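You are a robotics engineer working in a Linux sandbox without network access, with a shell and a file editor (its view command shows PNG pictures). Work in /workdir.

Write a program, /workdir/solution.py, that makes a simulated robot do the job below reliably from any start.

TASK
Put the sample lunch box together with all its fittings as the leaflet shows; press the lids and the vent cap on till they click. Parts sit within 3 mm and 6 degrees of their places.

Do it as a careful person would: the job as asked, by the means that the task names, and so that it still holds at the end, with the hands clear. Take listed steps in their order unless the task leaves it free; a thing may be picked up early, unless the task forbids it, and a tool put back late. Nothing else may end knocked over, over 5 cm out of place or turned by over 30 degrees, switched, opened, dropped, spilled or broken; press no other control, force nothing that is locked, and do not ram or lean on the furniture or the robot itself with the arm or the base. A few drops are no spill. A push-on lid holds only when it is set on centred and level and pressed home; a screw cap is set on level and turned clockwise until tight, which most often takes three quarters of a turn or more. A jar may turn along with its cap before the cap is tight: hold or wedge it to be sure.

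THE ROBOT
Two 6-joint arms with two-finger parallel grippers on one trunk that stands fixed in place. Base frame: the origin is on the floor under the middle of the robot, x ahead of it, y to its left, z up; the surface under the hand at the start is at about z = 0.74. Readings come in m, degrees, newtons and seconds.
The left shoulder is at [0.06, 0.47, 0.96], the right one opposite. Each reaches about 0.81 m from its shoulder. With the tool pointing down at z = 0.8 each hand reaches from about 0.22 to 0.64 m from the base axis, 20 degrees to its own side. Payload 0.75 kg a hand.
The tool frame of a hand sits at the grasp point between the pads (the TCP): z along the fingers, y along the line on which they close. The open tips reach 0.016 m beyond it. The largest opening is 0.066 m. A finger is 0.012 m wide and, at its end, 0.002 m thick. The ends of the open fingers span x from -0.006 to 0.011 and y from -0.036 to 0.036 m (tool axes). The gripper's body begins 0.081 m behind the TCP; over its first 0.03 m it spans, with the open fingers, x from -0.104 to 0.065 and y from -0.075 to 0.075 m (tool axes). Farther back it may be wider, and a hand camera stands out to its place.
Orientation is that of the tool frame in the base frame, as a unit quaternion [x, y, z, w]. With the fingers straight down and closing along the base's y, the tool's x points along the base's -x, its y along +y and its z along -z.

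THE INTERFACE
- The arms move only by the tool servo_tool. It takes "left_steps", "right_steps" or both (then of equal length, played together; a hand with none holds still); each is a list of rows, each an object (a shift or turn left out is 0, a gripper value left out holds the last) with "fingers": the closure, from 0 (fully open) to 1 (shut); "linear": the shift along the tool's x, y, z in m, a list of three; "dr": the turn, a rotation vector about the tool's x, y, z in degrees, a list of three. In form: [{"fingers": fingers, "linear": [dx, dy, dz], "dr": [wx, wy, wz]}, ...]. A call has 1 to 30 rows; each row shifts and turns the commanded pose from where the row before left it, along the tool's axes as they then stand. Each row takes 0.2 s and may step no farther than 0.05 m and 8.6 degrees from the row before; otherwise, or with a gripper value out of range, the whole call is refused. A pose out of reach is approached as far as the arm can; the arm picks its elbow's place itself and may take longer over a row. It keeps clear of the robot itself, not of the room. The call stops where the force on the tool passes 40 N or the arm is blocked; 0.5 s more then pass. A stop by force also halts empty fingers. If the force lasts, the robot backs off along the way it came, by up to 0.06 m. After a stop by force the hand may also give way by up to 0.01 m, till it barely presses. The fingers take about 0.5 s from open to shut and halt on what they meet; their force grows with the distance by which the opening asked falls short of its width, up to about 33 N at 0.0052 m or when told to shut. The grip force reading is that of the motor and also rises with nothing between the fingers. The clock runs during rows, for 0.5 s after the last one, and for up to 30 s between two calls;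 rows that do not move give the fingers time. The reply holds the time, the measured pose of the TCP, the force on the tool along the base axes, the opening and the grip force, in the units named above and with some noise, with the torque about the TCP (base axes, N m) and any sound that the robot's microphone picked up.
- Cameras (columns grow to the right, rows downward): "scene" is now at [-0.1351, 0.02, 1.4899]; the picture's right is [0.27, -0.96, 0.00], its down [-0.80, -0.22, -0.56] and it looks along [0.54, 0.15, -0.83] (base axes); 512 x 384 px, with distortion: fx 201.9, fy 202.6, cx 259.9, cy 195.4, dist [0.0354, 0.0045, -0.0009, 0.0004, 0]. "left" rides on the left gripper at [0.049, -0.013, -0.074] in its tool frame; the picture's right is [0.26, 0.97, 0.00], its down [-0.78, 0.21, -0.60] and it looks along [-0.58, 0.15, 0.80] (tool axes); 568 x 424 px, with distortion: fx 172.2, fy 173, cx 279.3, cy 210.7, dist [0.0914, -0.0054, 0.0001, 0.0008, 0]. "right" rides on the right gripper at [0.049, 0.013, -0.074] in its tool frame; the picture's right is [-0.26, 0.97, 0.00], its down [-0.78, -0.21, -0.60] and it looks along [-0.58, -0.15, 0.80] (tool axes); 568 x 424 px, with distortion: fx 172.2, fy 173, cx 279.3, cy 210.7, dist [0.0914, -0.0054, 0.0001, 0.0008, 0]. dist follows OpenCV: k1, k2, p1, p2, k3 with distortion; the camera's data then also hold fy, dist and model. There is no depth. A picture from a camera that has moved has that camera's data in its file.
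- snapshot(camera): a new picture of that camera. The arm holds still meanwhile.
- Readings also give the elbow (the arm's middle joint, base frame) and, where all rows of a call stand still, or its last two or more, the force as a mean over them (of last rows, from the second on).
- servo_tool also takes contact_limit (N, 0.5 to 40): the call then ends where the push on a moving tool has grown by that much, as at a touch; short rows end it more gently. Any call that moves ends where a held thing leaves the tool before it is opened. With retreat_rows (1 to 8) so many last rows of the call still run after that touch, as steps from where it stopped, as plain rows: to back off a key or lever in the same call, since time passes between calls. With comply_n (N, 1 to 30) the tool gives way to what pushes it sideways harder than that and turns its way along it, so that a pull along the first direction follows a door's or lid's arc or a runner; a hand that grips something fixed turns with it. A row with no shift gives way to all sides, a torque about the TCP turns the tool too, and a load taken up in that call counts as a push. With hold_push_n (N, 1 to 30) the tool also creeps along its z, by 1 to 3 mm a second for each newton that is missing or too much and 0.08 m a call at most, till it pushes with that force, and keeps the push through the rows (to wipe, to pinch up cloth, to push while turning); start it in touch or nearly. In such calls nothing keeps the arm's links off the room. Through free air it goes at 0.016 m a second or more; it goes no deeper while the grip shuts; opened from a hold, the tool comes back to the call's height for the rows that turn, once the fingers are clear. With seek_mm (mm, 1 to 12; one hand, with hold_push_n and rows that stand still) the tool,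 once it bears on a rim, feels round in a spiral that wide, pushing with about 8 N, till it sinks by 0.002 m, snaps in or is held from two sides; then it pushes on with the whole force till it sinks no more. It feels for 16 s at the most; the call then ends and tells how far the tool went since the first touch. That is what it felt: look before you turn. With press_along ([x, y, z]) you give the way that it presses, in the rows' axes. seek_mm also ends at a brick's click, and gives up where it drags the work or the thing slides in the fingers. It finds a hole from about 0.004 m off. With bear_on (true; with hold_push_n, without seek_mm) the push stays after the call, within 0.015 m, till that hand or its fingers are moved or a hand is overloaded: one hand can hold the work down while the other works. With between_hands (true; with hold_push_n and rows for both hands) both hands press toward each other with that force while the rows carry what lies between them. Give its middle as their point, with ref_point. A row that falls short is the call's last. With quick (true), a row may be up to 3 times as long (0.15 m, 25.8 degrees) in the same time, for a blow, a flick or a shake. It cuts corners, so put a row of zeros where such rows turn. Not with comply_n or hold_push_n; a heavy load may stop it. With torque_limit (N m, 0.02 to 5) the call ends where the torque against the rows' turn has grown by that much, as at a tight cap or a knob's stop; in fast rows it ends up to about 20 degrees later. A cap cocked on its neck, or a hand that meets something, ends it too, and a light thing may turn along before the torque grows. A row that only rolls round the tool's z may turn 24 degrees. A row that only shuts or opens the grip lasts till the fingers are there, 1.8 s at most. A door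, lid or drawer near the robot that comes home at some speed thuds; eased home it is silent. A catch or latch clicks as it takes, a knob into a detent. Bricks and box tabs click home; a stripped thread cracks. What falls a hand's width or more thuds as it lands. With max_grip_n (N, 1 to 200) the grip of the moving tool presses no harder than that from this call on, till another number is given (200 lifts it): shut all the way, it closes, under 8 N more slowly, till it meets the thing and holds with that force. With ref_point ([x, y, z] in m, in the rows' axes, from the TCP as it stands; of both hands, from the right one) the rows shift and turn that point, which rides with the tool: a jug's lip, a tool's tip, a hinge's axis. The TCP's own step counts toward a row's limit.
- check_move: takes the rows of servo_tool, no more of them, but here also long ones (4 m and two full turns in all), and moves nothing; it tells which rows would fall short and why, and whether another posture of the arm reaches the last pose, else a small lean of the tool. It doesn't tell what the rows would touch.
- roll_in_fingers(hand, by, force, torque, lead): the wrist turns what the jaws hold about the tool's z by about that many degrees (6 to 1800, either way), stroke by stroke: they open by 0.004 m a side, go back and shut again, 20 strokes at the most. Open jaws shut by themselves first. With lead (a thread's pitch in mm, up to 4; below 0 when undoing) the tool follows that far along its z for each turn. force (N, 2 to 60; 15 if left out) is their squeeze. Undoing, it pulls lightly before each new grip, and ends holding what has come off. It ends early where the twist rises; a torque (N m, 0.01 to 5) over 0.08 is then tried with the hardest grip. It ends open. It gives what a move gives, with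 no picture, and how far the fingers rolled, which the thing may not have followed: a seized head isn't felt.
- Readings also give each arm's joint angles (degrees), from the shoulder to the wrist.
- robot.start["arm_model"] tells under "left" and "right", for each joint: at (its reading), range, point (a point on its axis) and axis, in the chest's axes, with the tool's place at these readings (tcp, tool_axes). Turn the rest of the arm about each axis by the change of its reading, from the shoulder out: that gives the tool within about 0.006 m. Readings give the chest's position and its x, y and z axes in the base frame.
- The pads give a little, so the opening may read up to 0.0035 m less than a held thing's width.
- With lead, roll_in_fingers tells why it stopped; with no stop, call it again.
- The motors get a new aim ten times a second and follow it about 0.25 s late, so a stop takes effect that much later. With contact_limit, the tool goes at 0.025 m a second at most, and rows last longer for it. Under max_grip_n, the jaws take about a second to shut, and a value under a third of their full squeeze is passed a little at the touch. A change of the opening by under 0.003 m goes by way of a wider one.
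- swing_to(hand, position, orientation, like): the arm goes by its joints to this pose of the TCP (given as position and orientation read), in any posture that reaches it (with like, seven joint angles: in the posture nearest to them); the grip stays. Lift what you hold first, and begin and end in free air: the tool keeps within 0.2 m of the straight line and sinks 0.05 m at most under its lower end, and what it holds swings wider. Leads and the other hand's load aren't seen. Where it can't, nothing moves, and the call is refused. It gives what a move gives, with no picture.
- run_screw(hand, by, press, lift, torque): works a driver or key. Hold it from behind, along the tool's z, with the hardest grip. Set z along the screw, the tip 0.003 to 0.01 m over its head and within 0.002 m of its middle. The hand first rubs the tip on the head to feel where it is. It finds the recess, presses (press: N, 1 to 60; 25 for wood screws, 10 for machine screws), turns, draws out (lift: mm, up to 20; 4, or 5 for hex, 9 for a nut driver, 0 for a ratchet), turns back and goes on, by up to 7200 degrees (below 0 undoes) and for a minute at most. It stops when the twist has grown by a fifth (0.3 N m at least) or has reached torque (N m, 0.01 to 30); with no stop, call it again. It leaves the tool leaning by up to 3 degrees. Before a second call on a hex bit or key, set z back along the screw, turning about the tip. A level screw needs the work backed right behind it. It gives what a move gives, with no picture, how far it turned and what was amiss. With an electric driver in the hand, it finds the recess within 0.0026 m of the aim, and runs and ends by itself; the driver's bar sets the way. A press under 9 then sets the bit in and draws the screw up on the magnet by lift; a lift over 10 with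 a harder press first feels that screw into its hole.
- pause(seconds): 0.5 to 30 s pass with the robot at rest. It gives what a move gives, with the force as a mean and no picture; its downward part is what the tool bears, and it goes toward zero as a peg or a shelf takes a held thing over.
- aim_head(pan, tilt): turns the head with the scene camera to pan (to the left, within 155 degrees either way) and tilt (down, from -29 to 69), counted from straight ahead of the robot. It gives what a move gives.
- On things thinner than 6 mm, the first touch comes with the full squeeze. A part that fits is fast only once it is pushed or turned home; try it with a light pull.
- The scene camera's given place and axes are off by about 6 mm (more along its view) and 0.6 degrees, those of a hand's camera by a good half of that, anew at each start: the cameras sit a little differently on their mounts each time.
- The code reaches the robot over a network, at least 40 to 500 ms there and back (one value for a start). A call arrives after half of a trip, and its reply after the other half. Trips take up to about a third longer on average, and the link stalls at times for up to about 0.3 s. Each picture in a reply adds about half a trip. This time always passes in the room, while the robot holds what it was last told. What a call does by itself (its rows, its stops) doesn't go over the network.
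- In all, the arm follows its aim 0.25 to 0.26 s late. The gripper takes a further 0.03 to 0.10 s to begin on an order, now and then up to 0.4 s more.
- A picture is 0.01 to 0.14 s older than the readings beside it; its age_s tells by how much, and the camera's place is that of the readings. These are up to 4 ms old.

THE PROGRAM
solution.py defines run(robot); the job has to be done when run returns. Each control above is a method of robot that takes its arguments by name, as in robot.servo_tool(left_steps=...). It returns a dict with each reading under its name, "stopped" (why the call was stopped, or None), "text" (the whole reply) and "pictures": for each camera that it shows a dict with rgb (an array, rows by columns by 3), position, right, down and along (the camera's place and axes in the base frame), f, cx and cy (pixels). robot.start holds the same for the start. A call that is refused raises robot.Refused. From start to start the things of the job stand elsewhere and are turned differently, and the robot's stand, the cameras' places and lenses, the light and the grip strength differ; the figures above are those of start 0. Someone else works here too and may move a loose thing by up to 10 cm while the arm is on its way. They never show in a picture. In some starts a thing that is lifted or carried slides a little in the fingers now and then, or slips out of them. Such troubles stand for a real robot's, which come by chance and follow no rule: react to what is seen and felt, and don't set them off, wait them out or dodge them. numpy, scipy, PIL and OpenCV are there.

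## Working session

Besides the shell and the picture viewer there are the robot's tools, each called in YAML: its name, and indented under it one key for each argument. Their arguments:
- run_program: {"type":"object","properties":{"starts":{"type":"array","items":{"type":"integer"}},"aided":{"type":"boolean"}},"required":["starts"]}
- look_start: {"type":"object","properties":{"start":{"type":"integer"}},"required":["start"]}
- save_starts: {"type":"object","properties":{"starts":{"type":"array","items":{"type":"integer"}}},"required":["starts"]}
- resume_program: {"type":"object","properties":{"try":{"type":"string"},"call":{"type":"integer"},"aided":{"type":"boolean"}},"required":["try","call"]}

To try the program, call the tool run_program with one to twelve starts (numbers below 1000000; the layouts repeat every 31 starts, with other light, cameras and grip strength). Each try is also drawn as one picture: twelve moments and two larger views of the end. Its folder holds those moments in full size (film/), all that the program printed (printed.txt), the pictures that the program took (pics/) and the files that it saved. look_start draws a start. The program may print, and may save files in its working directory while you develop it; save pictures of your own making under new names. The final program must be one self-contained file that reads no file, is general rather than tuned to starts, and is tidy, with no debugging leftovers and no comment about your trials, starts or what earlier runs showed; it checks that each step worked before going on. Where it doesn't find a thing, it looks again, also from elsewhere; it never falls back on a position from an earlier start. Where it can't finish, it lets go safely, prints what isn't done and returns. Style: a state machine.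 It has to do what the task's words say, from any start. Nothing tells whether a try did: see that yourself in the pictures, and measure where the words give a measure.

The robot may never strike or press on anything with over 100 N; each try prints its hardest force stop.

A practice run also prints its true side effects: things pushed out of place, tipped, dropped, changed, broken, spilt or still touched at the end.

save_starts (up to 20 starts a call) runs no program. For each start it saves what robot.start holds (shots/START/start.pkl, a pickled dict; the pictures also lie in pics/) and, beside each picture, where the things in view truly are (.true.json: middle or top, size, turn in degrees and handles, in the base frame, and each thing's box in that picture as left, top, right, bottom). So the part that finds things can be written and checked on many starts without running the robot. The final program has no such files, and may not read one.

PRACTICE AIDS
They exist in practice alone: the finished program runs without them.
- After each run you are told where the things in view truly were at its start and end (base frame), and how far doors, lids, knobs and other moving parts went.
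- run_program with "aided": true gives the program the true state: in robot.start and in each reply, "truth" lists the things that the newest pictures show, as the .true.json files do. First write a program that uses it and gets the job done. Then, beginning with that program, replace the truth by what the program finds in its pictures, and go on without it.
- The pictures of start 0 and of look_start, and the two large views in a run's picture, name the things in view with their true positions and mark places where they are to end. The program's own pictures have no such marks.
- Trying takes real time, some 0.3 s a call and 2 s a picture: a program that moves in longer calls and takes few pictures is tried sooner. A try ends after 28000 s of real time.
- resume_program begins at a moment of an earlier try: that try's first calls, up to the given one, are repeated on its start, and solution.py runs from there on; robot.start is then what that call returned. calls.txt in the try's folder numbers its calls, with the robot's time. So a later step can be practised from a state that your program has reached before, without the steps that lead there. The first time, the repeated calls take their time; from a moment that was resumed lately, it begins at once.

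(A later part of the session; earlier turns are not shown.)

```bash
cd /workdir && cat src/n_job.py
```

```text
# ---------------------------------------------------------------- the state machine

State = Enum("State", "CALIBRATE CHOOSE SEARCH INSPECT REVIEW PLAN APPROACH DRAG PICK HAND_OVER LAY_DOWN BRING LOWER "
                      "PRESS RELEASE CHECK NUDGE RECOVER FINISH END")


class Job:
    """Each state is a method of the same name, which does one step and gives the next state."""

    SURVEY = ((305, 180, -12, 15), (370, 120, -4, -20), (490, 190, 8, 30), (440, 320, -4, 0))
    CALIBRATION = ((0, 0, 220, 66), (-30, -65, 200, 66), (30, -130, 200, 50), (0, 0, 160, 66), (30, 65, 200, 40),
                   (-30, 130, 200, 66))
    FEELING = [(0, 0)] * 3 + [(0, 0.9), (0.9, 0), (0, -0.9), (-0.9, 0),
                              (1.2, 1.2), (-1.2, -1.2), (1.2, -1.2), (-1.2, 1.2)]
    PATIENCE = 10

    def __init__(self, robot):
        self.robot = robot
        self.arms = [Arm(robot, "left"), Arm(robot, "right")]
        self.bench = Bench()
        self.hands = Hands(self.arms, self.bench)
        self.calibrated = self.ribs_known = False
        self.part = self.origin = self.route = self.arm = self.trouble = self.failed = self.missing = None
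        self.setbacks = self.tries = self.reviews = 0

    def run(self):
        state = State.CALIBRATE
        while state is not State.END:
            try:
                state = getattr(self, state.name.lower())()
            except (Trouble, self.robot.Refused) as trouble:
                self.trouble, self.failed, self.setbacks = trouble, state, self.setbacks + 1
                state = State.RECOVER if self.setbacks < self.PATIENCE + 4 else State.FINISH

    def survey(self, aside=0.0):
        """Pictures of the whole table, each with the arm that took it."""
        shots = []
        for arm, (x, y, tilt, roll) in itertools.product(self.arms[::-1], self.SURVEY):
            pose = shift(x, 20 + (y + aside) * arm.outward, 1025) @ spin(Y, 180 - tilt) @ spin(Z, roll * arm.outward)
            self.hands.go(arm, arm.angles_for(pose), WIDEST)
            shots.append((arm, arm.look().picture))
        return shots

    def calibrate(self):
        """Finds the box, calibrates both arms on it and on their fingers, and finds everything else."""
        bench, box = self.bench, self.bench.box
        for arm in self.arms:
            arm.swing(self.hands.home(arm))
        shots = self.survey(-30 * (self.setbacks % 3))
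        for arm in self.arms:
            arm.tint = table_tint(views_of(shot for shot in shots if shot[0] is arm))
        box.local = None
        box.pose = Finder(bench, views_of(shots)).roughly(box)
        calibration, close_shots, seen = Calibration(self.arms, box), [], []
        for arm, picture in shots:
            calibration.learn_fingers(arm, picture, WIDEST)
        for arm, (forearm, roll, distance, opening) in itertools.product(self.arms, self.CALIBRATION):
            angles, _ = viewpoint(arm, bench.room(), box.middle, distance, lambda angles, sights: (
                abs(angles[:, [3, 5]] - (forearm, roll)).sum(1) / 2 + 0.7 * angle_between(sights, -Z)
                + np.maximum(50 - angles[:, 2], 0)))
            self.hands.go(arm, angles, opening)
            close_shots.append((arm, arm.look().picture))
            calibration.learn_fingers(*close_shots[-1], arm.opening)
            seen.append(calibration.learn_box(*close_shots[-1], arm.opening))
            if seen[-3:].count(False) == 3 or seen[-6:].count(False) > 3:
                raise Trouble("the box is not where it was")
        matchers = [Matcher(view, box.shape) for view in views_of(close_shots)]
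        box.pose = max((box.pose @ turned for turned in TWOFOLD), key=lambda pose: sum(
            matcher.refine(pose, pose, spread(1, 1, 1, 0.5, 0.5, 0.5)).support for matcher in matchers))
        Finder(bench, views_of(shots), box.middle, 420).take_stock()
        if len(bench.known()) < len(bench.things):
            Finder(bench, views_of(shots + self.survey(50)), box.middle, 500).take_stock()
        self.calibrated = True
        return State.CHOOSE

    def choose(self):
        """Takes up the first part that isn't fitted yet."""
        part = next((part for part in self.bench.parts if not part.fitted), None)
        if part is not self.part:
            self.part, self.setbacks, self.trouble = part, 0, None
            self.bench.false_alarms.clear()
        if part is None:
            return State.FINISH
        if self.missing or part.local is None:
            return State.SEARCH
        if isinstance(part.carrier, Arm):
            return State.BRING
        if part is self.bench.lid and self.reviews < 4:
            return State.REVIEW
        return State.INSPECT if part is self.bench.grooved else State.PLAN

    def search(self):
        """Looks for a thing around where it was, then over the whole table."""
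        thing = self.missing or self.part
        before = thing.middle if isinstance(self.trouble, Lost) and thing.placed else np.inf
        if not any(finder.relocate(thing) for finder in self.finders(thing)):
            raise Trouble(f"the {thing.name} is not to be found")
        if norm(thing.middle - before) < 5:
            self.bench.false_alarms.append(thing)
        self.missing = None
        doubtful = thing.round or thing.slides or not upright(thing.pose)
        return State.INSPECT if thing is self.part and doubtful else State.CHOOSE

    def finders(self, thing):
        if thing.placed:
            middle = np.r_[thing.middle[:2], TABLE]
            views = [self.hands.view(middle, 230, -Z + 0.45 * side * Y + 0.2 * X) for side in (-1, 1)]
            yield Finder(self.bench, views, middle, 170)
        yield Finder(self.bench, views_of(self.survey(60 * (int(self.setbacks + 1) % 3 - 1))))

    def inspect(self):
        """Looks closely which way up a part lies."""
        part, before = self.part, self.part.pose
        along = turn(Z * heading(np.cross(Z, before[:3, 2]) if part.round else before[:3, 0])) @ X
        across = np.cross(Z, along)
        views = [self.hands.view(part.middle, 140, *(-Z + 0.65 * (end * along + side * across) for end in (-1, 1)))
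                 for side in (-1, 1)]
        if not part.plate:
            views.append(self.hands.view(part.middle, 140, -Z))
        if not Finder(self.bench, views, part.middle, 50).relocate(part):
            raise Lost(part)
        if part.round:
            read_mouth(part, views)
        if part is self.bench.grooved:
            self.find_ribs(views, before)
        return State.PLAN

    def find_ribs(self, views, before):
        """Ribs that don't show on the grooved divider are underneath."""
        part = self.part
        self.ribs_known = read_ribs(part, views)
        if not self.ribs_known and part.pose[2, 2] > 0.8:
            raise Trouble("the divider's ribs are not to be seen")
        if not self.ribs_known:
            part.pose = min(part.pose @ FLIPS, key=lambda pose: 3 * pose[2, 1] - pose[:3, 0] @ before[:3, 0])

    def review(self):
        """Before the lid goes on, sees that no loose piece has been shifted since it was laid in."""
        bench = self.bench
        self.reviews += 1
        for piece in (part for part in bench.parts if part.slides):
            view = self.hands.view(piece.middle, 150, -Z)
            if (bench.refit(view, bench.box, resting_doubt(SAME, 4, 3))
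                    and bench.refit(view, piece, resting_doubt(SAME, 2, 1.5)) and piece.astray > 2.1):
                self.part, piece.fitted = piece, False
                return State.CHECK
        return State.PLAN

    def plan(self):
        self.route = Planner(self.arms, self.bench, self.part).best()
        if np.isinf(self.route.cost):
            self.missing = self.part
            raise Trouble(f"the {self.part.name} is out of reach")
        self.arm, self.origin = self.route.arm, self.part.pose
        return State.APPROACH

    def approach(self):
        """Goes over the part and sees that it still lies as the plan has it."""
        arm, part, route, planned = self.arm, self.part, self.route, self.origin
        if part is self.bench.lid and route.way is Way.DIRECT:
            reach = Reach(arm, self.bench.room(part), part.goal, part.turns, [Grasp(*route.hold[:2], 0)], 3)
            self.hands.go(arm, arm.angles_for(shift(z=25) @ part.goal @ reach.hold(0).pose), WIDEST)
            self.bench.require(arm.look(), self.bench.box, resting_doubt(SAME, 4, 3))
        height = 45 if route.way is Way.DRAG else RISE
        self.hands.go(arm, arm.angles_for(shift(z=height) @ planned @ route.hold.pose), WIDEST)
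        self.bench.require(arm.look(), part, resting_doubt(planned, 5, 5))
        if max(apart(planned, part.pose)) > 9:
            raise Trouble(f"the {part.name} lies differently")
        return State.DRAG if route.way is Way.DRAG else State.PICK

    def drag(self):
        self.hands.drag(self.arm, self.part, self.route.hold, self.route.spot)
        self.missing, self.setbacks = self.part, self.setbacks + 1
        return State.SEARCH if self.setbacks < self.PATIENCE else State.FINISH

    def pick(self):
        self.origin = self.part.pose
        self.hands.pick(self.arm, self.part, self.route.hold)
        return {Way.DIRECT: State.BRING, Way.HAND_OVER: State.HAND_OVER, Way.RELAY: State.LAY_DOWN}[self.route.way]

    def hand_over(self):
        if self.part is self.bench.grooved and not self.ribs_known:
            self.ribs_known = read_ribs(self.part, [self.hands.show_ribs(self.arm)])
            if not self.ribs_known:
                raise Trouble("the divider's ribs are not to be seen")
            self.arm.note_hold()
        self.arm = self.hands.hand_over(self.arm)
        return State.BRING

    def lay_down(self):
        self.hands.lay_down(self.arm, self.route.spot)
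        self.setbacks += 0.5
        return State.CHOOSE if self.setbacks < self.PATIENCE else State.FINISH

    def bring(self):
        self.hands.bring(self.arm)
        self.tries = 0
        return State.LOWER

    def lower(self):
        """Tries the seat; where the part is held up, it tries again a little to one side."""
        if self.tries == len(self.FEELING):
            raise Trouble(f"the {self.part.name} doesn't go into its place")
        self.tries += 1
        if not self.hands.lower(self.arm, shift(*self.FEELING[self.tries - 1])):
            return State.LOWER
        return State.PRESS if self.part.snaps else State.RELEASE

    def press(self):
        """Presses ever harder till the part clicks."""
        for force in (15, 22, 29, 35):
            if self.arm.sounds:
                break
            self.arm.push(force)
        return State.RELEASE if self.arm.sounds else State.LOWER

    def release(self):
        self.hands.let_go(self.arm, self.part.base)
        self.part.pose = self.part.goal
        self.hands.rise(self.arm)
        return State.CHECK

    def check(self):
        """Sees whether the part sits in its seat."""
        bench, part = self.bench, self.part
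        self.arm.grip(WIDEST)
        view = self.hands.view(part.middle, 150, -Z) if part.slides else self.arm.look()
        if part is not bench.lid:
            bench.refit(view, bench.landmark, resting_doubt(SAME, 4, 3))
        if not (bench.refit(view, part, resting_doubt(SAME, 1.5, 1.5)) or part.snaps
                or bench.refit(view, part, (3, 3, 3, 4, 4, 3))):
            raise Lost(part)
        if part.slides and 1.7 + 0.1 * self.setbacks < part.astray < 7 and self.setbacks < self.PATIENCE:
            return State.NUDGE
        distance, angle = apart(part.pose, part.goal)
        askew = distance > 2 + 0.25 * self.setbacks + part.plate or angle > 5
        if self.arm.sounds[-1] == "pop" if part.snaps else askew:
            part.ride(None, part.pose)
            raise Trouble(f"the {part.name} doesn't sit well")
        part.fitted = True
        if part is bench.lid:
            bench.close()
        else:
            part.pose = between(part.goal, part.pose, 0.5)
        return State.CHOOSE

    def nudge(self):
        self.plan()
        self.setbacks += 1
        self.hands.nudge(self.arm, self.part, self.route.hold)
        return State.RELEASE

    def recover(self):
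        """Gets the hands clear and starts the part anew; a load is kept only while the box is looked for."""
        print(f"Setback: {self.trouble}.")
        if isinstance(self.trouble, Lost):
            self.missing = self.trouble.thing
        if self.failed in (State.APPROACH, State.PICK) and self.arm.load is None:
            self.bench.snags.append(self.origin @ self.route.hold.pose)
        for arm in sorted(self.arms, key=self.hands.holds):
            arm.anchored &= not isinstance(self.trouble, Halted)
            if arm.load is not None and not self.hands.holds(arm):
                self.missing = arm.load
            self.hands.withdraw(arm)
        if self.setbacks >= self.PATIENCE:
            return State.FINISH
        for arm in self.arms:
            if arm.load is not None and self.missing is not self.bench.landmark:
                self.arm, self.route, self.missing = arm, self.way_out(arm), arm.load
                return State.LAY_DOWN
        return State.CHOOSE if self.calibrated else State.CALIBRATE

    def way_out(self, arm):
        """The route to a free spot for an arm's load, or else back to where it was picked up."""
        route = cheapest(Planner(self.arms, self.bench, arm.load).ways_out(arm))
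        return route if np.isfinite(route.cost) else route._replace(spot=self.origin)

    def finish(self):
        """Lays down what is still held, clears the hands and tells what is left undone."""
        for arm in sorted(self.arms, key=self.hands.holds):
            try:
                self.hands.withdraw(arm)
                if arm.load is not None:
                    self.hands.lay_down(arm, self.way_out(arm).spot)
                self.hands.park(arm)
            except (Trouble, self.robot.Refused) as trouble:
                print(f"The {arm.side} arm is not parked: {trouble}.")
        undone = [part.name for part in self.bench.parts if not part.fitted]
        reason = self.trouble or "it took too many tries"
        print(f"Not fitted: {', '.join(undone)}, as {reason}." if undone else "The lunch box is put together.")
        return State.END


def run(robot):
    Job(robot).run()
```

```bash
cd /workdir && ls runs | tail -16; for d in runs/041*; do echo "== $d"; ls $d | head -20; done | head -40; for f in $(find runs -path '*041*' -name printed.txt | sort); do echo "== $f"; cat $f; done
```

```text
040_start169
040_start176
040_start180
040_start189
041_start191
041_start192
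041_start193
041_start194
041_start195
041_start196
041_start197
041_start198
041_start199
041_start200
041_start201
041_start202
== runs/041_start191
calls.txt
film
film.png
pics
printed.txt
solution.py
== runs/041_start192
calls.txt
film
film.png
pics
printed.txt
solution.py
== runs/041_start193
calls.txt
film
film.png
pics
printed.txt
solution.py
== runs/041_start194
calls.txt
film
film.png
pics
printed.txt
solution.py
== runs/041_start195
calls.txt
film
film.png
pics
printed.txt
solution.py
== runs/041_start196
calls.txt
film
film.png
pics
== runs/041_start191/printed.txt
The lunch box is put together.
== runs/041_start192/printed.txt
Setback: the cutlery rest can't be set down as it is held.
Setback: the spoon lies differently.
Setback: the fingers don't get down to the box lid.
Setback: the box lid is not where it was.
The lunch box is put together.
== runs/041_start193/printed.txt
Setback: the box lid doesn't go into its place.
The lunch box is put together.
== runs/041_start194/printed.txt
The lunch box is put together.
== runs/041_start195/printed.txt
Setback: the left arm was halted (stopped in row 4 (left hand): the held thing left the tool; the commanded pose is now the measured one).
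Setback: the cutlery rest lies differently.
The lunch box is put together.
== runs/041_start196/printed.txt
The lunch box is put together.
== runs/041_start197/printed.txt
Setback: the purple pot lid doesn't go into its place.
The lunch box is put together.
== runs/041_start198/printed.txt
The lunch box is put together.
== runs/041_start199/printed.txt
The lunch box is put together.
== runs/041_start200/printed.txt
Setback: the left arm was halted (stopped in row 13 (left hand): the held thing left the tool; the commanded pose is now the measured one).
Setback: the cutlery rest doesn't go into its place.
The lunch box is put together.
== runs/041_start201/printed.txt
Setback: the purple pot is not where it was.
Setback: the box is not where it was.
Setback: the box is not to be found.
The lunch box is put together.
== runs/041_start202/printed.txt
The lunch box is put together.
```

```bash
cd /workdir && sed -n 268,340p runs/041_start201/calls.txt | cut -c1-170; ls runs/041_start201/pics | grep png | awk -F_ '$1>=268 && $1<=345' | tr '\n' ' '; cat mont.py | head -30
```

```text
268 515.9 s servo_tool
269 518.5 s servo_tool
270 519.3 s servo_tool
271 519.4 s snapshot
272 521.6 s servo_tool
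273 522.5 s servo_tool
274 522.6 s snapshot
275 525.4 s servo_tool
276 526.2 s servo_tool
277 526.3 s snapshot
278 528.2 s servo_tool
279 529.0 s servo_tool
280 529.1 s snapshot
281 538.0 s servo_tool
282 539.0 s servo_tool
283 541.3 s servo_tool
284 542.1 s servo_tool
285 548.8 s servo_tool
286 550.4 s servo_tool
287 551.2 s servo_tool
288 551.3 s snapshot
289 558.4 s servo_tool
290 560.0 s servo_tool
291 560.8 s servo_tool
292 565.4 s servo_tool
293 566.2 s servo_tool
294 566.3 s snapshot
295 575.4 s servo_tool
296 576.2 s servo_tool
297 576.3 s snapshot
298 583.1 s servo_tool
299 584.5 s servo_tool
300 585.4 s servo_tool
301 585.5 s snapshot
302 590.9 s servo_tool
303 591.8 s servo_tool
304 591.9 s snapshot
305 624.4 s servo_tool
306 625.4 s servo_tool
307 625.5 s snapshot
308 627.2 s servo_tool
309 627.3 s snapshot
310 628.5 s servo_tool
311 630.3 s servo_tool
312 631.2 s servo_tool
313 632.3 s servo_tool
314 634.5 s servo_tool
315 634.6 s snapshot
316 641.0 s servo_tool
317 641.8 s servo_tool
318 641.9 s snapshot
319 646.5 s servo_tool
320 647.3 s servo_tool
321 647.4 s snapshot
322 649.0 s servo_tool
323 649.1 s snapshot
324 650.2 s servo_tool
325 652.5 s servo_tool
326 653.3 s servo_tool
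327 654.8 s servo_tool
328 655.8 s servo_tool
329 657.8 s servo_tool
330 662.2 s servo_tool
331 663.0 s servo_tool
332 663.1 s snapshot
333 669.6 s servo_tool
334 670.4 s servo_tool
335 670.5 s snapshot
336 673.1 s servo_tool
337 674.4 s servo_tool
338 674.4 s snapshot
339 676.2 s servo_tool
340 677.7 s servo_tool
270_right.png 273_right.png 276_right.png 282_left.png 286_left.png 291_right.png 294_right.png 297_right.png 300_right.png 306_left.png 309_left.png 312_left.png 315_left.png 324_right.png 330_right.png 333_right.png 338_right.png 341_right.png 345_right.png import sys,pickle,cv2,numpy as np
# mont.py log idx,idx cols scale
L=pickle.load(open(sys.argv[1],'rb'))
idx=eval('['+sys.argv[2]+']'); c=int(sys.argv[3]); s=float(sys.argv[4])
ims=[]
for i in idx:
    im=L[i]['pic']['rgb'][...,::-1]
    if L[i]['h']!='scene': im=im[::-1,::-1]
    im=cv2.resize(im,(int(568*s),int(424*s)),interpolation=cv2.INTER_CUBIC)
    g=np.percentile(im,99.7); im=np.clip(255*(im/g)**0.8,0,255).astype(np.uint8)
    cv2.putText(im,f"{i} {L[i].get('tag','')}",(5,20),0,0.6,(0,255,255),2); ims.append(im)
while len(ims)%c: ims.append(ims[0]*0)
cv2.imwrite('v/a.png' if len(sys.argv)<6 else sys.argv[5],np.vstack([np.hstack(ims[i:i+c]) for i in range(0,len(ims),c)]))
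```

```bash
cd /workdir && grep -n "class Finder" -A150 solution.py
```

```text
1396:class Finder:
1397-    """Finds things by their colour and footprint in views that are laid onto the table."""
1398-
1399-    Sighting = namedtuple("Sighting", "merit thing pose")
1400-
1401-    def __init__(self, bench, views, centre=np.zeros(3), radius=np.inf):
1402-        self.bench, self.views, self.likeness = bench, views, {}
1403-        self.region = (norm((GRID - centre)[..., :2], axis=-1) < radius) & bench.area
1404-
1405-    def bare_table(self):
1406-        """The cells in which some view shows the table's top."""
1407-        bare = np.zeros(GRID.shape[:2], bool)
1408-        for view in self.views:
1409-            pixels = view.pixels(GRID)
1410-            rgb = sample(cv2.blur(view.rgb, (3, 3)), pixels)
1411-            bare |= view.shows(pixels) & (angle_between(rgb, np.ones(3)) < 2) & (rgb.mean(-1) > 0.5)
1412-        return bare
1413-
1414-    def patches(self, view, colour):
1415-        """Where a view shows a colour, apart from known things."""
1416-        if (view, colour) not in self.likeness:
1417-            self.likeness[view, colour] = view.likeness(colour)
1418-        image, holder = self.likeness[view, colour], self.bench.holder
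1419-        if colour == "white" and holder.placed:
1420-            before_wood = cv2.erode(view.silhouette(holder.shape, holder.pose), np.ones((5, 5), np.uint8))
1421-            image = np.maximum(image, before_wood * np.clip((view.rgb[..., 2] - 0.7) / 0.25, 0, 1))
1422-        for thing in self.bench.known():
1423-            if thing.shape.colour == colour:
1424-                image = image * (1 - view.silhouette(thing.shape, thing.pose, 1))
1425-        return image
1426-
1427-    def layer(self, colour, heights):
1428-        """How much of a colour the views show at some height above each cell."""
1429-        total, count = np.zeros((2, *GRID.shape[:2]), np.float32)
1430-        for view in self.views:
1431-            pixels = view.pixels(GRID + heights[..., None] * Z)
1432-            weight = view.shows(pixels) * unit(view.pose[:3, 3] - GRID)[..., 2] ** 3
1433-            total, count = total + weight * sample(self.patches(view, colour), pixels), count + weight
1434-        return (total / (count + 0.05)).astype(np.float32)
1435-
1436-    def stencil(self, shape, pose):
1437-        """Weights that sum to 1 inside a footprint and to -1 in a band around it."""
1438-        half = int((shape.radius + 16) / CELL)
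1439-        inside = np.zeros((4 * (2 * half + 1),) * 2, np.uint8)
1440-        for solid in shape.solids:
1441-            corners = 4 * (carry(pose, solid.corners)[:, 1::-1] / CELL + half) + 2
1442-            cv2.fillConvexPoly(inside, cv2.convexHull(corners.astype(np.int32)), 1)
1443-        away = cv2.distanceTransform(1 - inside, cv2.DIST_L2, 3) * CELL / 4
1444-        band = (away > 1.5) & (away < 8)
1445-        weights = (inside / inside.sum() - band / band.sum()).astype(np.float32)
1446-        return 16 * cv2.resize(weights, None, fx=0.25, fy=0.25, interpolation=cv2.INTER_AREA)
1447-
1448-    def candidates(self, thing, lie, count, perch=0):
1449-        """The places that best match the footprint of a thing that lies in one way, or is perched on the box."""
1450-        height = max(thing.shape.solids, key=lambda solid: solid.hull.volume).corners @ lie[2, :3] + lie[2, 3]
1451-        floor = np.maximum(self.bench.floor(thing, lie), perch)
1452-        layer = self.layer(thing.shape.colour, floor + height.max())
1453-        yaws = [0] if thing.round and abs(lie[2, 2]) > 0.9 else np.arange(0, 180, 4)
1454-        scores = np.array([cv2.filter2D(layer, -1, self.stencil(thing.shape, spin(Z, yaw) @ lie)) for yaw in yaws])
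1455-        best, rack = scores.max(0) * self.region, self.bench.rack
1456-        if rack.placed:
1457-            best *= rack.shape.gap(carry(inverse(rack.pose), GRID + 8 * Z)) > 4
1458-        if perch:
1459-            best *= (floor == perch) & (norm(GRID - self.bench.box.pose[:3, 3], axis=-1) < 130)
1460-        for _ in range(count):
1461-            cell = np.unravel_index(best.argmax(), best.shape)
1462-            if best[cell] > 0.12:
1463-                yaw = yaws[scores[(slice(None), *cell)].argmax()]
1464-                yield best[cell], shift(z=floor[cell]) @ on_table(*GRID[cell][:2], yaw)
1465-            best[norm(GRID - GRID[cell], axis=-1) < max(0.6 * thing.shape.radius, 25)] = 0
1466-
1467-    def overlap(self, matcher, pose):
1468-        """How well a shape's silhouette and the patch of its colour agree, from 0 to 1."""
1469-        view, eye = matcher.view, matcher.view.pose[:3, 3]
1470-        pixels = np.argwhere(view.silhouette(matcher.shape, pose, 6) > view.masked)
1471-        pixels = pixels[::len(pixels) // 1000 + 1]
1472-        points = eye + view.rays(pixels[:, ::-1])
1473-        depth = matcher.shape.depth(eye, points, pose)
1474-        expected = np.isfinite(depth)
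1475-        for shape, place in matcher.others:
1476-            expected &= depth < shape.depth(eye, points, place)
1477-        seen = self.patches(view, matcher.shape.colour)[tuple(pixels.T)]
1478-        return np.minimum(seen, expected).sum() / (np.maximum(seen, expected).sum() + 1)
1479-
1480-    def confirm(self, thing, pose):
1481-        """Fits a thing in the views that show it best: how well it suits them, and its pose."""
1482-        matchers = [self.bench.matcher(view, thing) for view in self.views]
1483-        counts = [len(matcher.visible(pose)[0]) for matcher in matchers]
1484-        frame = adjoint(inverse(pose) @ shift(*carry(pose, thing.shape.middle)))
1485-        covariance, merits = frame @ spread(*resting_doubt(pose, 2.5, 2.5)) @ frame.T, []
1486-        for index in np.argsort(counts)[:-4:-1]:
1487-            if counts[index] >= max(10, 0.5 * max(counts)):
1488-                fit = matchers[index].fit(pose, covariance)
1489-                pose, covariance = fit.pose, fit.covariance + frame @ spread(0.8, 0.8, 0.2, 0.1, 0.1, 0.3) @ frame.T
1490-                merits.append(fit.count and fit.support + self.overlap(matchers[index], pose) / 2)
1491-        return np.mean(merits or [0]), pose
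1492-
1493-    def tumbled(self, shape, guess):
1494-        """The pose near a guess, in any attitude, in which a shape's edges best line the patches of its colour."""
1495-        middle, random = carry(guess, shape.middle), np.random.default_rng(0)
1496-        points, _, first, second = random.permutation(shape.edges)[:60].transpose(1, 0, 2)
1497-        points = np.r_[points - unit(first + second), points + 3 * unit(first + second)] - shape.middle
1498-        weights = np.repeat((1, -0.6), len(points) // 2) / len(self.views)
1499-        levers = norm(np.cross(points[:, None], np.eye(3)), axis=-1).max(0)
1500-        turns = Rotation.from_matrix(guess[:3, :3]) * Rotation.from_rotvec(random.normal(0, 25, (400, 3)) / levers)
1501-        places = np.tile(middle, (400, 1))
1502-        for doubt, count in zip(np.geomspace(8, 0.5, 24), np.geomspace(400, 8, 24).astype(int)):
1503-            parents = np.repeat(np.arange(count), 2000 // count)
1504-            steps = random.normal(size=(2, len(parents), 3)) * doubt * (np.diff(parents, prepend=-1) == 0)[:, None]
1505-            turns, places = turns[parents] * Rotation.from_rotvec(steps[0] / levers), places[parents] + steps[1]
1506-            moved = points @ turns.as_matrix().transpose(0, 2, 1) + places[:, None]
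1507-            scores = np.minimum(moved[..., 2].min(1) + 4 - TABLE, 0)
1508-            for view in self.views:
1509-                blur = 0.6 * doubt * view.focal[0] / norm(view.pose[:3, 3] - middle)
1510-                patches = np.where(view.masked, 0.4, self.patches(view, shape.colour))
1511-                scores += sample(cv2.GaussianBlur(patches, (0, 0), blur), view.pixels(moved)) @ weights
1512-            order = np.argsort(-scores)
1513-            best = order[np.sort(np.unique(parents[order], return_index=True)[1])]
1514-            turns, places = turns[best], places[best]
1515-        return pose_of(turns[0].as_matrix(), places[0]) @ shift(*-shape.middle)
1516-
1517-    def leaning(self, thing, guess):
1518-        """The best pose of a thing that doesn't lie level near a guess."""
1519-        tilted = [thing.flipped(guess, axis @ guess[:3, :3], 8) for axis in (X, Y, -X, -Y)]
1520-        return max((self.confirm(thing, pose) for pose in (self.tumbled(thing.shape, guess), *tilted)),
1521-                   key=lambda confirmed: confirmed[0])[1]
1522-
1523-    def ranked(self, thing, lies, count, perches):
1524-        """The candidates that are worth a closer look, the best first, each with its lie."""
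1525-        places = [(score, place, lie) for lie, perch in itertools.product(lies, perches)
1526-                  for score, place in self.candidates(thing, lie, count, perch)]
1527-        places.sort(key=lambda place: -place[0])
1528-        return [place for place in places if place[0] >= (0.25 if thing.round else 0.45) * places[0][0]]
1529-
1530-    def sightings(self, thing, fallen, before):
1531-        """How a thing may be lying; one that may have fallen can also lean on something, as it may have before."""
1532-        lies = thing.lies if fallen or thing.plate else thing.lies[:1]
1533-        places = self.ranked(thing, lies, 4, [0])
1534-        guesses = [(score, place @ turned @ lie, place[2, 3] > TABLE + 10) for score, place, lie in places
1535-                   for turned in TWOFOLD[:1 + (len(thing.turns) == 1 or not upright(lie))]]
1536-        if fallen:
1537-            starts = places[:2] + self.ranked(thing, lies, 1, [25, 50])[:1]
1538-            rough = [(score, self.leaning(thing, place @ lie)) for score, place, lie in starts]
1539-            if before is not None:
1540-                rough.append((0, before))
1541-            guesses += [(score, variant, True) for score, pose in rough for variant in thing.lookalikes(pose)]
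1542-        for score, guess, odd in guesses:
1543-            merit, pose = self.confirm(thing, guess)
1544-            yield self.Sighting(merit + score / 2 - 0.15 * odd, thing, pose)
1545-
1546-    def find(self, things, fallen=False):
```

```bash
cd /workdir && python3 - <<'E'
import cv2,numpy as np
names="273_right 276_right 282_left 286_left 291_right 294_right 297_right 300_right 306_left 324_right 330_right 333_right".split()
ims=[]
for n in names:
    im=cv2.imread(f'runs/041_start201/pics/{n}.png')[::-1,::-1].copy()
    im=cv2.resize(im,None,fx=.7,fy=.7,interpolation=cv2.INTER_AREA)
    cv2.putText(im,n,(5,20),0,0.6,(0,255,255),2); ims.append(im)
cv2.imwrite('v/a.png',np.vstack([np.hstack(ims[i:i+4]) for i in range(0,12,4)]))
E
sed -n 1546,1600p solution.py
```

```text
    def find(self, things, fallen=False):
        """Gives each of the things the best place that no other of them explains better."""
        before = {thing: thing.pose for thing in things if thing.placed}
        for thing in things:
            thing.carrier = thing.local = None
        found = [sighting for thing in things for sighting in self.sightings(thing, fallen, before.get(thing))]
        for merit, thing, pose in sorted(found, key=lambda sighting: -sighting.merit):
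            middle = carry(pose, thing.shape.middle)
            if thing.local is None and merit > 0.75 and not any(
                    other.shape.colour == thing.shape.colour and norm((other.middle - middle)[:2]) < 22
                    for other in things if other.local is not None):
                thing.pose = pose
        return found

    def roughly(self, thing):
        """About where a large thing stands, from views whose cameras' poses are still in doubt."""
        fits = [Matcher(view, thing.shape).fit(place, spread(14, 14, 5, 2.5, 2.5, 4), 3, 0.55)
                for _, place in self.candidates(thing, SAME, 3) for view in self.views]
        best = max(fits, key=lambda fit: (fit.support - 0.35) * fit.count, default=None)
        if best is None:
            raise Trouble(f"the {thing.name} is not to be seen")
        return on_table(*best.pose[:2, 3], heading(best.pose[:3, 0]) % 180 - 180)

    def take_stock(self):
        """Finds the parts and their neighbours, and how far the free table reaches."""
        bench, bare = self.bench, self.bare_table()
        for axis in (0, 1):
            counts = (bare & self.region).sum(1 - axis)
            lines = np.moveaxis(GRID[..., axis], axis, 0)[counts > 0.25 * counts.max()]
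            self.region &= (GRID[..., axis] > lines.min() - 5) & (GRID[..., axis] < lines.max() + 5)
        self.find([bench.holder, bench.rack])
        self.find(bench.parts[1:])
        bench.back = 15 + max(carry(thing.pose, thing.shape.corners)[:, 0].max()
                              for thing in bench.known(bench.grooved))
        self.region &= GRID[..., 0] < bench.back
        self.find([bench.grooved])
        bench.area = cv2.dilate(self.region.astype(np.uint8), np.ones((5, 41), np.uint8)) > 0
        bench.bare = bare | (Room([(thing.shape, thing.pose) for thing in bench.known()]).heights(GRID)[..., -1] > 0)

    def relocate(self, thing):
        """Finds one thing anew; False, with its pose as before, if it isn't in the views."""
        before = thing.carrier, thing.local
        self.find([thing], thing is not self.bench.landmark)
        if thing.local is None:
            thing.carrier, thing.local = before
            return False
        return True


def rib_ripple(view, pose, heights):
    """How much the shade changes across the ribs of a grooved divider, were it at this pose."""
    across, up = np.meshgrid(np.arange(-14, 14.1, 0.5), np.linspace(*heights, 8))
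    pixels = view.pixels(carry(pose, np.stack([across, np.full_like(up, 4), up], -1)))
    if not view.shows(pixels).all() or unit(carry(inverse(pose), view.pose[:3, 3]))[1] < 0.25:
        return 0.0
```

View /workdir/v/a.png

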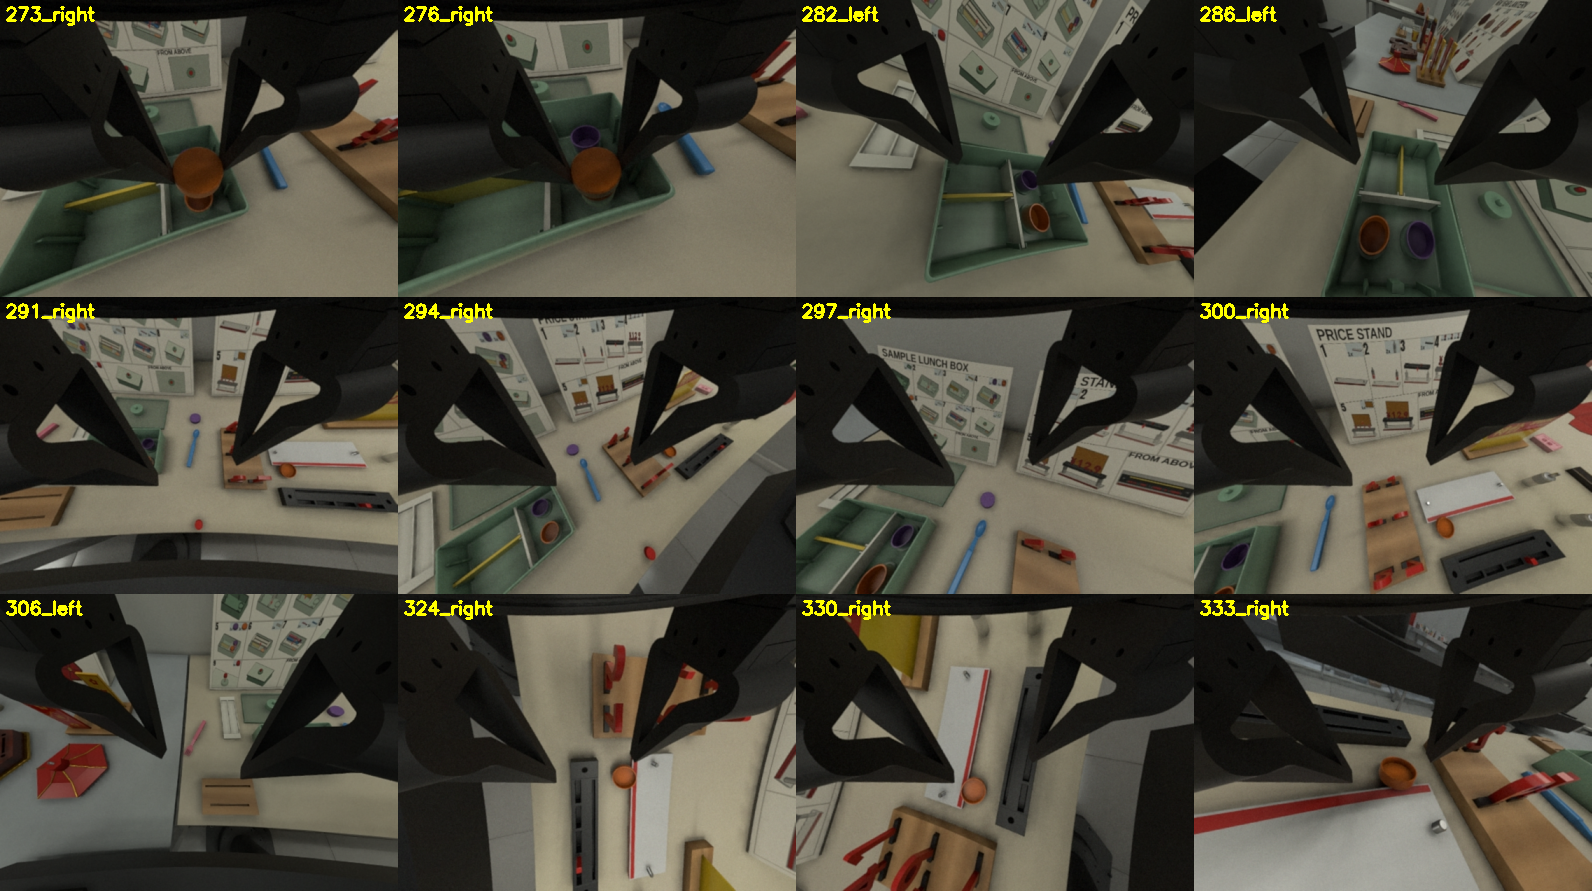

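```bash
cd /workdir && ls src && grep -n "^class \|^def " solution.py | sed -n 1,200p | tr '\n' ';' ; echo; cat src/m_*.py
```

```text
a_geometry.py
b_shapes.py
c_parts.py
d_vision.py
e_kinematics.py
f_arm.py
g_room.py
h_calibration.py
i_planning.py
j_bench.py
k_finding.py
m_hands.py
n_job.py
25:def unit(vectors):;30:def wrap(angle):;34:def turn(vector):;39:def turn_vector(rotation):;43:def pose_of(rotation, position):;49:def shift(x=0.0, y=0.0, z=0.0):;53:def spin(axis, angle):;57:def inverse(pose):;61:def carry(pose, points):;65:def from_twist(twist):;69:def to_twist(pose):;73:def apart(a, b):;79:def between(a, b, share):;83:def heading(vector):;87:def angle_between(a, b):;91:def on_table(x, y, yaw=0.0):;95:def righting(point, skewed, straight):;100:def cross_matrix(v):;104:def adjoint(pose):;111:def spread(*sigmas):;117:class Solid:;148:def edge(a, b, first, second, pitch):;154:def ring(centre, radius, count, level=Z, side=1):;160:def block(xs, ys, zs):;164:def loft(*sections):;169:def drum(*levels, sides=32, middle=0.0, stretch=1.0):;179:class Shape:;244:def finger_sections(side, opening):;250:def fingers_shape(opening):;261:def hand_points(opening):;278:def pinches(point, across, inward, width, sweep=50, leans=(0,), cost=0):;289:def squared(tool):;304:def upright(pose):;308:def resting_doubt(pose, sideways, yaw):;314:class Thing:;399:def box_shape():;416:def divider_holder():;420:def numeral_rack():;426:def grooved_divider(box):;438:def short_divider(box):;447:def pot(box, colour, y):;454:def pot_lid(base):;461:def cutlery_rest(box):;472:def cutlery(name, colour, head, rest, y):;486:def box_lid(box):;494:def vent_cap(lid):;501:def fittings(box):;525:def sample(image, pixels, method=cv2.INTER_LINEAR):;533:def off_colour(rgb, colour):;539:def camera_pose(picture):;544:class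 View:;608:class Matcher:;747:class Linkage:;816:class Trouble(Exception):;820:class Lost(Trouble):;828:class Halted(Trouble):;832:class Arm:;981:def views_of(shots):;985:def eased(count):;992:class Room:;1031:def viewpoint(arm, room, target, distance, wish):;1052:class Calibration:;1107:def cheapest(routes):;1111:def unhandiness(places, room):;1116:def strain(arm, tools, *others, slack=0.0):;1126:class Reach:;1147:class Planner:;1278:def meeting(giver, taker, room, stations, costs):;1316:def cells_of(points):;1321:class Bench:;1381:def table_tint(views):;1396:class Finder:;1595:def rib_ripple(view, pose, heights):;1605:def read_ribs(divider, views):;1617:def end_ripples(thing, pose, views):;1629:def read_mouth(thing, views):;1638:class Hands:;1926:class Job:;2213:def run(robot):;


# ---------------------------------------------------------------- handling

class Hands:
    """What the two arms do with things."""

    DETOURS = sorted(itertools.product((0, 12, 25), (0, 5, 10, 16, 24, 34)), key=sum)
    # How far a load may be from where it was gripped, along and about the tool's axes.
    GRIPPED = (1.4, 0.25, 0.6, 0.5, 0.9, 0.4)
    DROOPED = (1.5, 0.25, 2, 0.6, 3.5, 0.4)
    SLID = (4, 0.25, 4, 0.5, 8, 0.4)

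    def __init__(self, arms, bench):
        self.arms, self.bench = arms, bench

    def other(self, arm):
        return self.arms[arm is self.arms[0]]

    @staticmethod
    def home(arm):
        return arm.angles_for(shift(330, 470 * arm.outward, 1030) @ DOWN)

    @staticmethod
    def hull(arm, opening=None):
        """Points on a hand and on its load, in the tool frame."""
        points = hand_points(max(arm.opening, opening or 0))
        return points if arm.load is None else np.r_[points, carry(arm.load.local, arm.load.shape.edges[::3, 0])]

    def park(self, arm):
        if abs(arm.angles - self.home(arm)).max() > 10:
            self.travel(arm, self.home(arm))

    def go(self, arm, angles, opening=None):
        """Takes one arm somewhere, with the other out of its way."""
        self.park(self.other(arm))
        self.travel(arm, angles, opening)

    def travel(self, arm, goal, opening=None):
        """Takes an arm to some joint angles, if need be by way of its home."""
        if not arm.anchored:
            arm.swing(np.clip(arm.angles, Linkage.LOW, Linkage.HIGH))
        if not any(all(self.arch(arm, stop, opening) for stop in stops) for stops in ([goal], [self.home(arm), goal])):
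            raise Trouble(f"the {arm.side} arm finds no free way")

    def arch(self, arm, goal, opening):
        """Goes by the joints, in an arch that clears the things on the table and the other hand, if there is one."""
        room, hull, other, start = self.bench.room(), self.hull(arm, opening), self.other(arm), arm.angles
        neighbour = cKDTree(np.r_[carry(other.pose, self.hull(other)), other.forearm(other.angles)])

        def path(shares, out, up):
            bulge = np.sin(np.pi * shares)[:, None] * (out * arm.outward, -up, 0.6 * up, 0, 0.4 * up, 0)
            return np.clip(start + shares[:, None] * (goal - start) + bulge, Linkage.LOW - 3, Linkage.HIGH + 3)

        def gap(angles):
            points = np.r_[carry(arm.pose_at(angles), hull[::3]), arm.forearm(angles)]
            return neighbour.query(points, distance_upper_bound=40)[0].min()

        shares = np.linspace(0, 1, int(abs(goal - start).max() / 3) + 12)[1:-1]
        margins = 22 * np.sin(np.pi * shares)
        for ends, detour in itertools.product((0, 0.15), self.DETOURS):
            stations = list(zip(path(shares, *detour), margins))
            sunk = np.array([shift(z=-margin) @ arm.pose_at(angles) for angles, margin in stations])
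            if (room.clearance(sunk[abs(shares - 0.5) < 0.5 - ends], hull).min() > 0
                    and all(gap(angles) > 8 + margin for angles, margin in stations)):
                speed = abs(np.diff(path(shares, *detour), axis=0)).max(0) * len(shares)
                arm.follow(path(eased(int(max(speed / (4.5, 4, 5, 7, 7, 7))) + 2), *detour), opening)
                arm.relax()
                return True
        return False

    def view(self, target, distance, *sights):
        """A picture of a point, as nearly along one of the sights as a free hand can take it."""
        def wish(_, lines):
            return 2 * np.min([angle_between(lines, sight) for sight in sights], axis=0)

        room = self.bench.room()
        options = [(*viewpoint(arm, room, target, distance, wish), arm) for arm in self.arms if arm.load is None]
        angles, _, arm = min(options, key=lambda option: option[1] + 0.05 * norm(option[2].pose[:3, 3] - target))
        if angles is None:
            raise Trouble("no camera gets near enough")
        self.go(arm, angles, WIDEST)
        return arm.look()

    def rise(self, arm, height=RISE):
        """Goes straight up, as far of the height as the joints allow."""
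        goals = [shift(z=height * share) @ arm.pose for share in (1, 0.8, 0.6, 0.4)]
        arm.line(next((goal for goal in goals if np.isfinite(strain(arm, goal, slack=3))), goals[-1]), pace=14)

    def withdraw(self, arm):
        """Takes a hand away from whatever it is near, and opens it if it has lost its load."""
        if arm.load is not None and not self.holds(arm):
            self.let_go(arm, self.other(arm) if self.other(arm).load is arm.load else None)
        if arm.load is None and apart(arm.pose, self.other(arm).pose)[0] < 130:
            arm.line(arm.pose @ BACK_OFF)
        lowest = carry(arm.pose, self.hull(arm))[:, 2].min() - TABLE
        if lowest < RISE:
            self.rise(arm, RISE + 5 - lowest)

    def close_on(self, arm, thing, hold, way, doubt):
        """Closes in on a thing against the direction `way` and grips it; gives the pose in which it was last seen."""
        def above(height):
            return shift(*height * way) @ thing.pose @ hold.pose

        near = carry(inverse(hold.pose), thing.shape.edges[:, 0]) - TIP
        depth = (near[abs(near[:, 0]) < 25] @ (way @ above(0)[:3, :3])).max(initial=0) + 4
        hover = min(depth + 12, 40)
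        room = self.bench.room(thing)
        openings = [min(hold.width + extra, WIDEST) for extra in (30, 16)]
        arm.line(above(hover), opening=next(
            (wide for wide in openings if room.clearance([above(hover)], hand_points(wide))[0] > 1), hold.opening))
        self.bench.require(arm.look(), thing, doubt)
        arm.grip(hold.opening + 8 * isinstance(thing.carrier, Arm))
        arm.line(above(hover - 9), above(0), pace=8)
        if arm.short_of(above(0), way) > np.clip(depth / 3, 1.2, 3.2):
            arm.line(above(0), touching=True)
        if arm.short_of(above(0), way) > 3.5:
            raise Trouble(f"the fingers don't get down to the {thing.name}")
        arm.relax()
        arm.grip(0)
        seen, missed = thing.pose, to_twist(inverse(above(0)) @ arm.pose) * (1, 0, 1, 0, 1, 0)
        arm.load, arm.hold = thing, hold._replace(pose=squared(hold.pose) @ from_twist(missed))
        thing.carrier, thing.local = arm, inverse(arm.hold.pose)
        self.feel_load(arm)
        return seen

    def pick(self, arm, thing, hold):
        self.close_on(arm, thing, hold, Z, resting_doubt(thing.pose, 1.5, 1.2))
        self.rise(arm)
        self.see_load(arm, arm.look())

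    @staticmethod
    def holds(arm):
        return arm.load is not None and max(arm.hold.width - 5, 0.4) < arm.opening < arm.hold.width + 3

    def feel_load(self, arm):
        if not self.holds(arm):
            raise Lost(arm.load, "in the fingers")

    def see_load(self, arm, view):
        """Looks how the load sits in the fingers; True if it has slid."""
        self.feel_load(arm)
        thing = arm.load
        thing.local = inverse(arm.hold.pose)
        tight = self.bench.fit(view, thing, self.DROOPED if thing.plate else self.GRIPPED)
        loose = self.bench.fit(view, thing, self.SLID)
        moved = norm(carry(loose.pose - tight.pose, thing.shape.corners), axis=1).max()
        slid = loose.support > max(tight.support + 0.14, 0.45) and moved > 1.5
        if slid or tight.support > 0.42:
            thing.pose = (loose if slid else tight).pose
            slid |= apart(thing.local, inverse(arm.hold.pose))[1] > 4
        if slid:
            arm.note_hold()
        return slid

    def orient(self, arm, place, turns):
        """Chooses which of some turns the load takes at a place, and how far the fingers can open there."""
        thing = arm.load
        grasp = Grasp(inverse(thing.local), arm.hold.width, 0)
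        reaches = (Reach(arm, self.bench.room(thing), place, turns, [grasp], slack) for slack in (0, 2, 4, 6))
        reach = next((reach for reach in reaches if np.isfinite(reach.costs[0])), None)
        if reach is None:
            raise Trouble(f"the {thing.name} can't be set down as it is held")
        arm.hold = reach.hold(0)._replace(pose=reach.turns[0] @ arm.hold.pose)
        thing.local = thing.local @ inverse(reach.turns[0])

    def let_go(self, arm, carrier=None):
        arm.load.ride(carrier, arm.load.pose)
        arm.load = None
        arm.relax()
        arm.grip(arm.hold.opening)

    def lay_down(self, arm, spot):
        thing = arm.load
        self.orient(arm, spot, thing.turns)
        self.go(arm, arm.angles_for(shift(z=RISE) @ spot @ inverse(thing.local)))
        self.see_load(arm, arm.look())
        arm.line(*(shift(z=height) @ spot @ inverse(thing.local) for height in (10, -1.5)), pace=10, touching=True)
        self.let_go(arm)
        thing.pose = spot
        self.rise(arm)

    def drag(self, arm, thing, hold, spot):
        """Pulls a thing along the table under the shut fingertips."""
        start, end = thing.pose @ hold.pose, spot @ hold.pose
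        arm.line(shift(z=12) @ start, opening=0)
        arm.line(start, pace=5, touching=True, force=5)
        arm.line(shift(z=arm.short_of(start)) @ end, pace=5, touching=True, force=5)
        thing.pose = spot
        self.rise(arm, 45)

    def meet(self, giver, stations, costs):
        """Brings the other hand near the best of some poses that are given in the load's frame."""
        taker, thing = self.other(giver), giver.load
        place, index = meeting(giver, taker, self.bench.room(), stations, costs)
        self.go(giver, giver.angles_for(place @ inverse(thing.local)))
        self.see_load(giver, giver.look())
        self.travel(taker, taker.angles_for(place @ stations[index] @ BACK_OFF), 50)
        return index

    def show_ribs(self, giver):
        """A picture of the grooved divider's far side, taken by the other hand."""
        taker, thing = self.other(giver), giver.load
        stations = np.array([shift(0, 4, 17.5) @ spin(Z, side) @ spin(X, 90) @ spin(Z, roll) @ shift(z=-125)
                             @ spin(X, -22) @ inverse(taker.mount)
                             for side in (-30, -15, 15, 30) for roll in range(0, 360, 36)])
        self.meet(giver, stations, np.zeros(len(stations)))
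        view = taker.look()
        if not self.bench.refit(view, thing, (3, 3, 3, 1, 1, 1)):
            raise Trouble(f"the {taker.side} hand doesn't see the {thing.name}")
        return view

    def hand_over(self, giver):
        """Passes the load to the other hand, in a grasp by which it can be fitted."""
        taker, thing = self.other(giver), giver.load
        put = Reach(taker, self.bench.room(), thing.goal, thing.turns, thing.grasps)
        usable = np.flatnonzero(np.isfinite(put.costs))
        holds = [hold._replace(pose=turned @ hold.pose) for hold in map(put.hold, usable) for turned in thing.turns]
        costs = np.repeat(put.costs[usable], len(thing.turns))
        hold = holds[self.meet(giver, np.array([hold.pose for hold in holds]), costs)]
        if not self.bench.refit(taker.look(), thing, (3, 3, 3, 1, 1, 1)):
            raise Trouble(f"the {taker.side} hand doesn't see the {thing.name}")
        hold = hold._replace(opening=hold.width + 10)
        self.close_on(taker, thing, hold, -taker.pose[:3, 2], (1.5, 1.5, 1.5, 0.5, 0.5, 0.5))
        giver.load = None
        giver.grip(giver.hold.width + 16)
        giver.line(giver.pose @ BACK_OFF, pace=12)
        self.park(giver)
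        self.see_load(taker, taker.look())
        return taker

    def over_seat(self, arm, height, offset=SAME):
        return shift(z=height) @ arm.load.goal @ offset @ inverse(arm.load.local)

    def bring(self, arm):
        """Takes the load to just above where it begins to touch its seat."""
        thing = arm.load
        self.orient(arm, thing.goal, thing.turns)
        arm.sounds.clear()
        self.go(arm, arm.angles_for(self.over_seat(arm, RISE)))
        self.aim(arm, (6, 6, 0.7, 0.4, 0.4, 4))
        entry = max(thing.entries, key=lambda entry: arm.linkage.margin(arm.angles_for(self.over_seat(arm, 50, entry))))
        arm.line(*(self.over_seat(arm, height, entry) for height in (RISE, thing.lead + 11)), pace=14)

    def aim(self, arm, doubt):
        """Looks at the load and at the box, which only its lid hides."""
        view = arm.look()
        if self.see_load(arm, view):
            self.orient(arm, arm.load.goal, SAME[None])
        if arm.load is not self.bench.lid:
            self.bench.require(view, self.bench.landmark, doubt)

    def lower(self, arm, offset):
        """Sets the load into its seat; False if it is held up on the way."""
        thing = arm.load
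        arm.line(self.over_seat(arm, thing.lead + 10), pace=14)
        self.aim(arm, (2.5, 2.5, 0.6, 0.3, 0.3, 1.5))
        arm.line(self.over_seat(arm, thing.lead + 2, offset), pace=5)
        for height in [*np.arange(thing.lead - 7, 4, -14), -1.5]:
            arm.line(self.over_seat(arm, height, offset), pace=5, touching=True)
            self.feel_load(arm)
            allowed = 7 if thing.plate and height < 0 else 4.8 if thing.snaps else 3.2
            if arm.short_of(self.over_seat(arm, max(height, 0))) > allowed:
                return False
        if not thing.snaps:
            self.centre(arm, self.over_seat(arm, 0, offset))
        return True

    @staticmethod
    def centre(arm, pose):
        """Takes the hand, at the height that it has, as exactly over a pose as the joints' friction lets it."""
        for _ in range(3):
            goal = shift(z=arm.short_of(pose)) @ pose
            if norm(carry(goal - arm.pose, TIP)) > 0.5:
                arm.line(goal, touching=True)

    def nudge(self, arm, thing, hold):
        """Shifts a thing that lies in its seat by as much as it has been seen to be off."""
        off = inverse(thing.pose) @ thing.goal
        self.go(arm, arm.angles_for(shift(z=RISE) @ thing.pose @ hold.pose), WIDEST)
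        goal = self.close_on(arm, thing, hold, Z, resting_doubt(SAME, 1.5, 1.2)) @ off @ inverse(thing.local)
        for height in (3, -1):
            arm.line(shift(z=height) @ goal, pace=5, touching=True)
        self.centre(arm, goal)
```

```bash
cd /workdir && awk '/^class Bench/,/^class Calibration|^# -----/' solution.py | head -190
```

```text
class Bench:
    """What is known of the things on the table."""

    def __init__(self):
        self.box, self.holder, self.rack = Thing("box", box_shape()), divider_holder(), numeral_rack()
        self.parts = fittings(self.box)
        self.things = [self.box, self.holder, self.rack, *self.parts]
        self.grooved, self.lid = self.parts[0], self.parts[-2]
        self.landmark, self.snags, self.false_alarms = self.box, [], []
        self.area, self.back, self.bare = GRID[..., 0] > 180, 720.0, None

    def known(self, *but):
        return [thing for thing in self.things if thing.placed and thing not in but]

    def resting(self, *but):
        return [thing for thing in self.known(*but) if not isinstance(thing.carrier, Arm)]

    def room(self, *but):
        standing = [(thing.bulk, thing.pose) for thing in self.resting(*but)]
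        return Room(standing + [(TRUNK, on_table(0, 0)), (LEAFLETS, on_table(self.back, 0))], self.snags)

    def floor(self, thing, lie):
        """For each cell, how high the broad surface is on which a thing would lie; plates stand in slots."""
        heights = Room([(other.shape, other.pose) for other in self.resting(thing)]).heights(GRID)[..., 0]
        heights = cv2.morphologyEx(heights.copy(), cv2.MORPH_OPEN, np.ones((23, 23), np.uint8))
        return np.minimum(heights, SLOT_FLOOR) if thing.plate and upright(lie) else heights

    def matcher(self, view, thing):
        return Matcher(view, thing.shape, [(other.shape, other.pose) for other in self.known(thing)])

    def fit(self, view, thing, doubt):
        guess = thing.pose
        if thing.carrier is None:
            guess = thing.levelled(guess, TABLE + self.floor(thing, guess)[cells_of(thing.middle)])
        pivot = thing.carrier.pose @ shift(*TIP) if isinstance(thing.carrier, Arm) else shift(*thing.middle)
        frame = adjoint(inverse(guess) @ pivot)
        return self.matcher(view, thing).fit(guess, frame @ spread(*doubt) @ frame.T)

    def refit(self, view, thing, doubt):
        """Corrects a thing's pose if a picture shows it there; after false alarms a fainter outline will do."""
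        fit = self.fit(view, thing, doubt)
        if fit.support < 0.42 * 0.8 ** self.false_alarms.count(thing) or fit.count < 12:
            return False
        thing.pose = fit.pose
        return True

    def require(self, view, thing, doubt):
        if not self.refit(view, thing, doubt):
            raise Lost(thing)

    def close(self):
        """From now on the box is seen by its lid."""
        lid = self.landmark = self.lid
        lid.ride(None, lid.pose)
        lid.lies = [lid.seat]
        self.box.ride(lid, lid.pose @ inverse(lid.seat))


# ---------------------------------------------------------------- finding things
```

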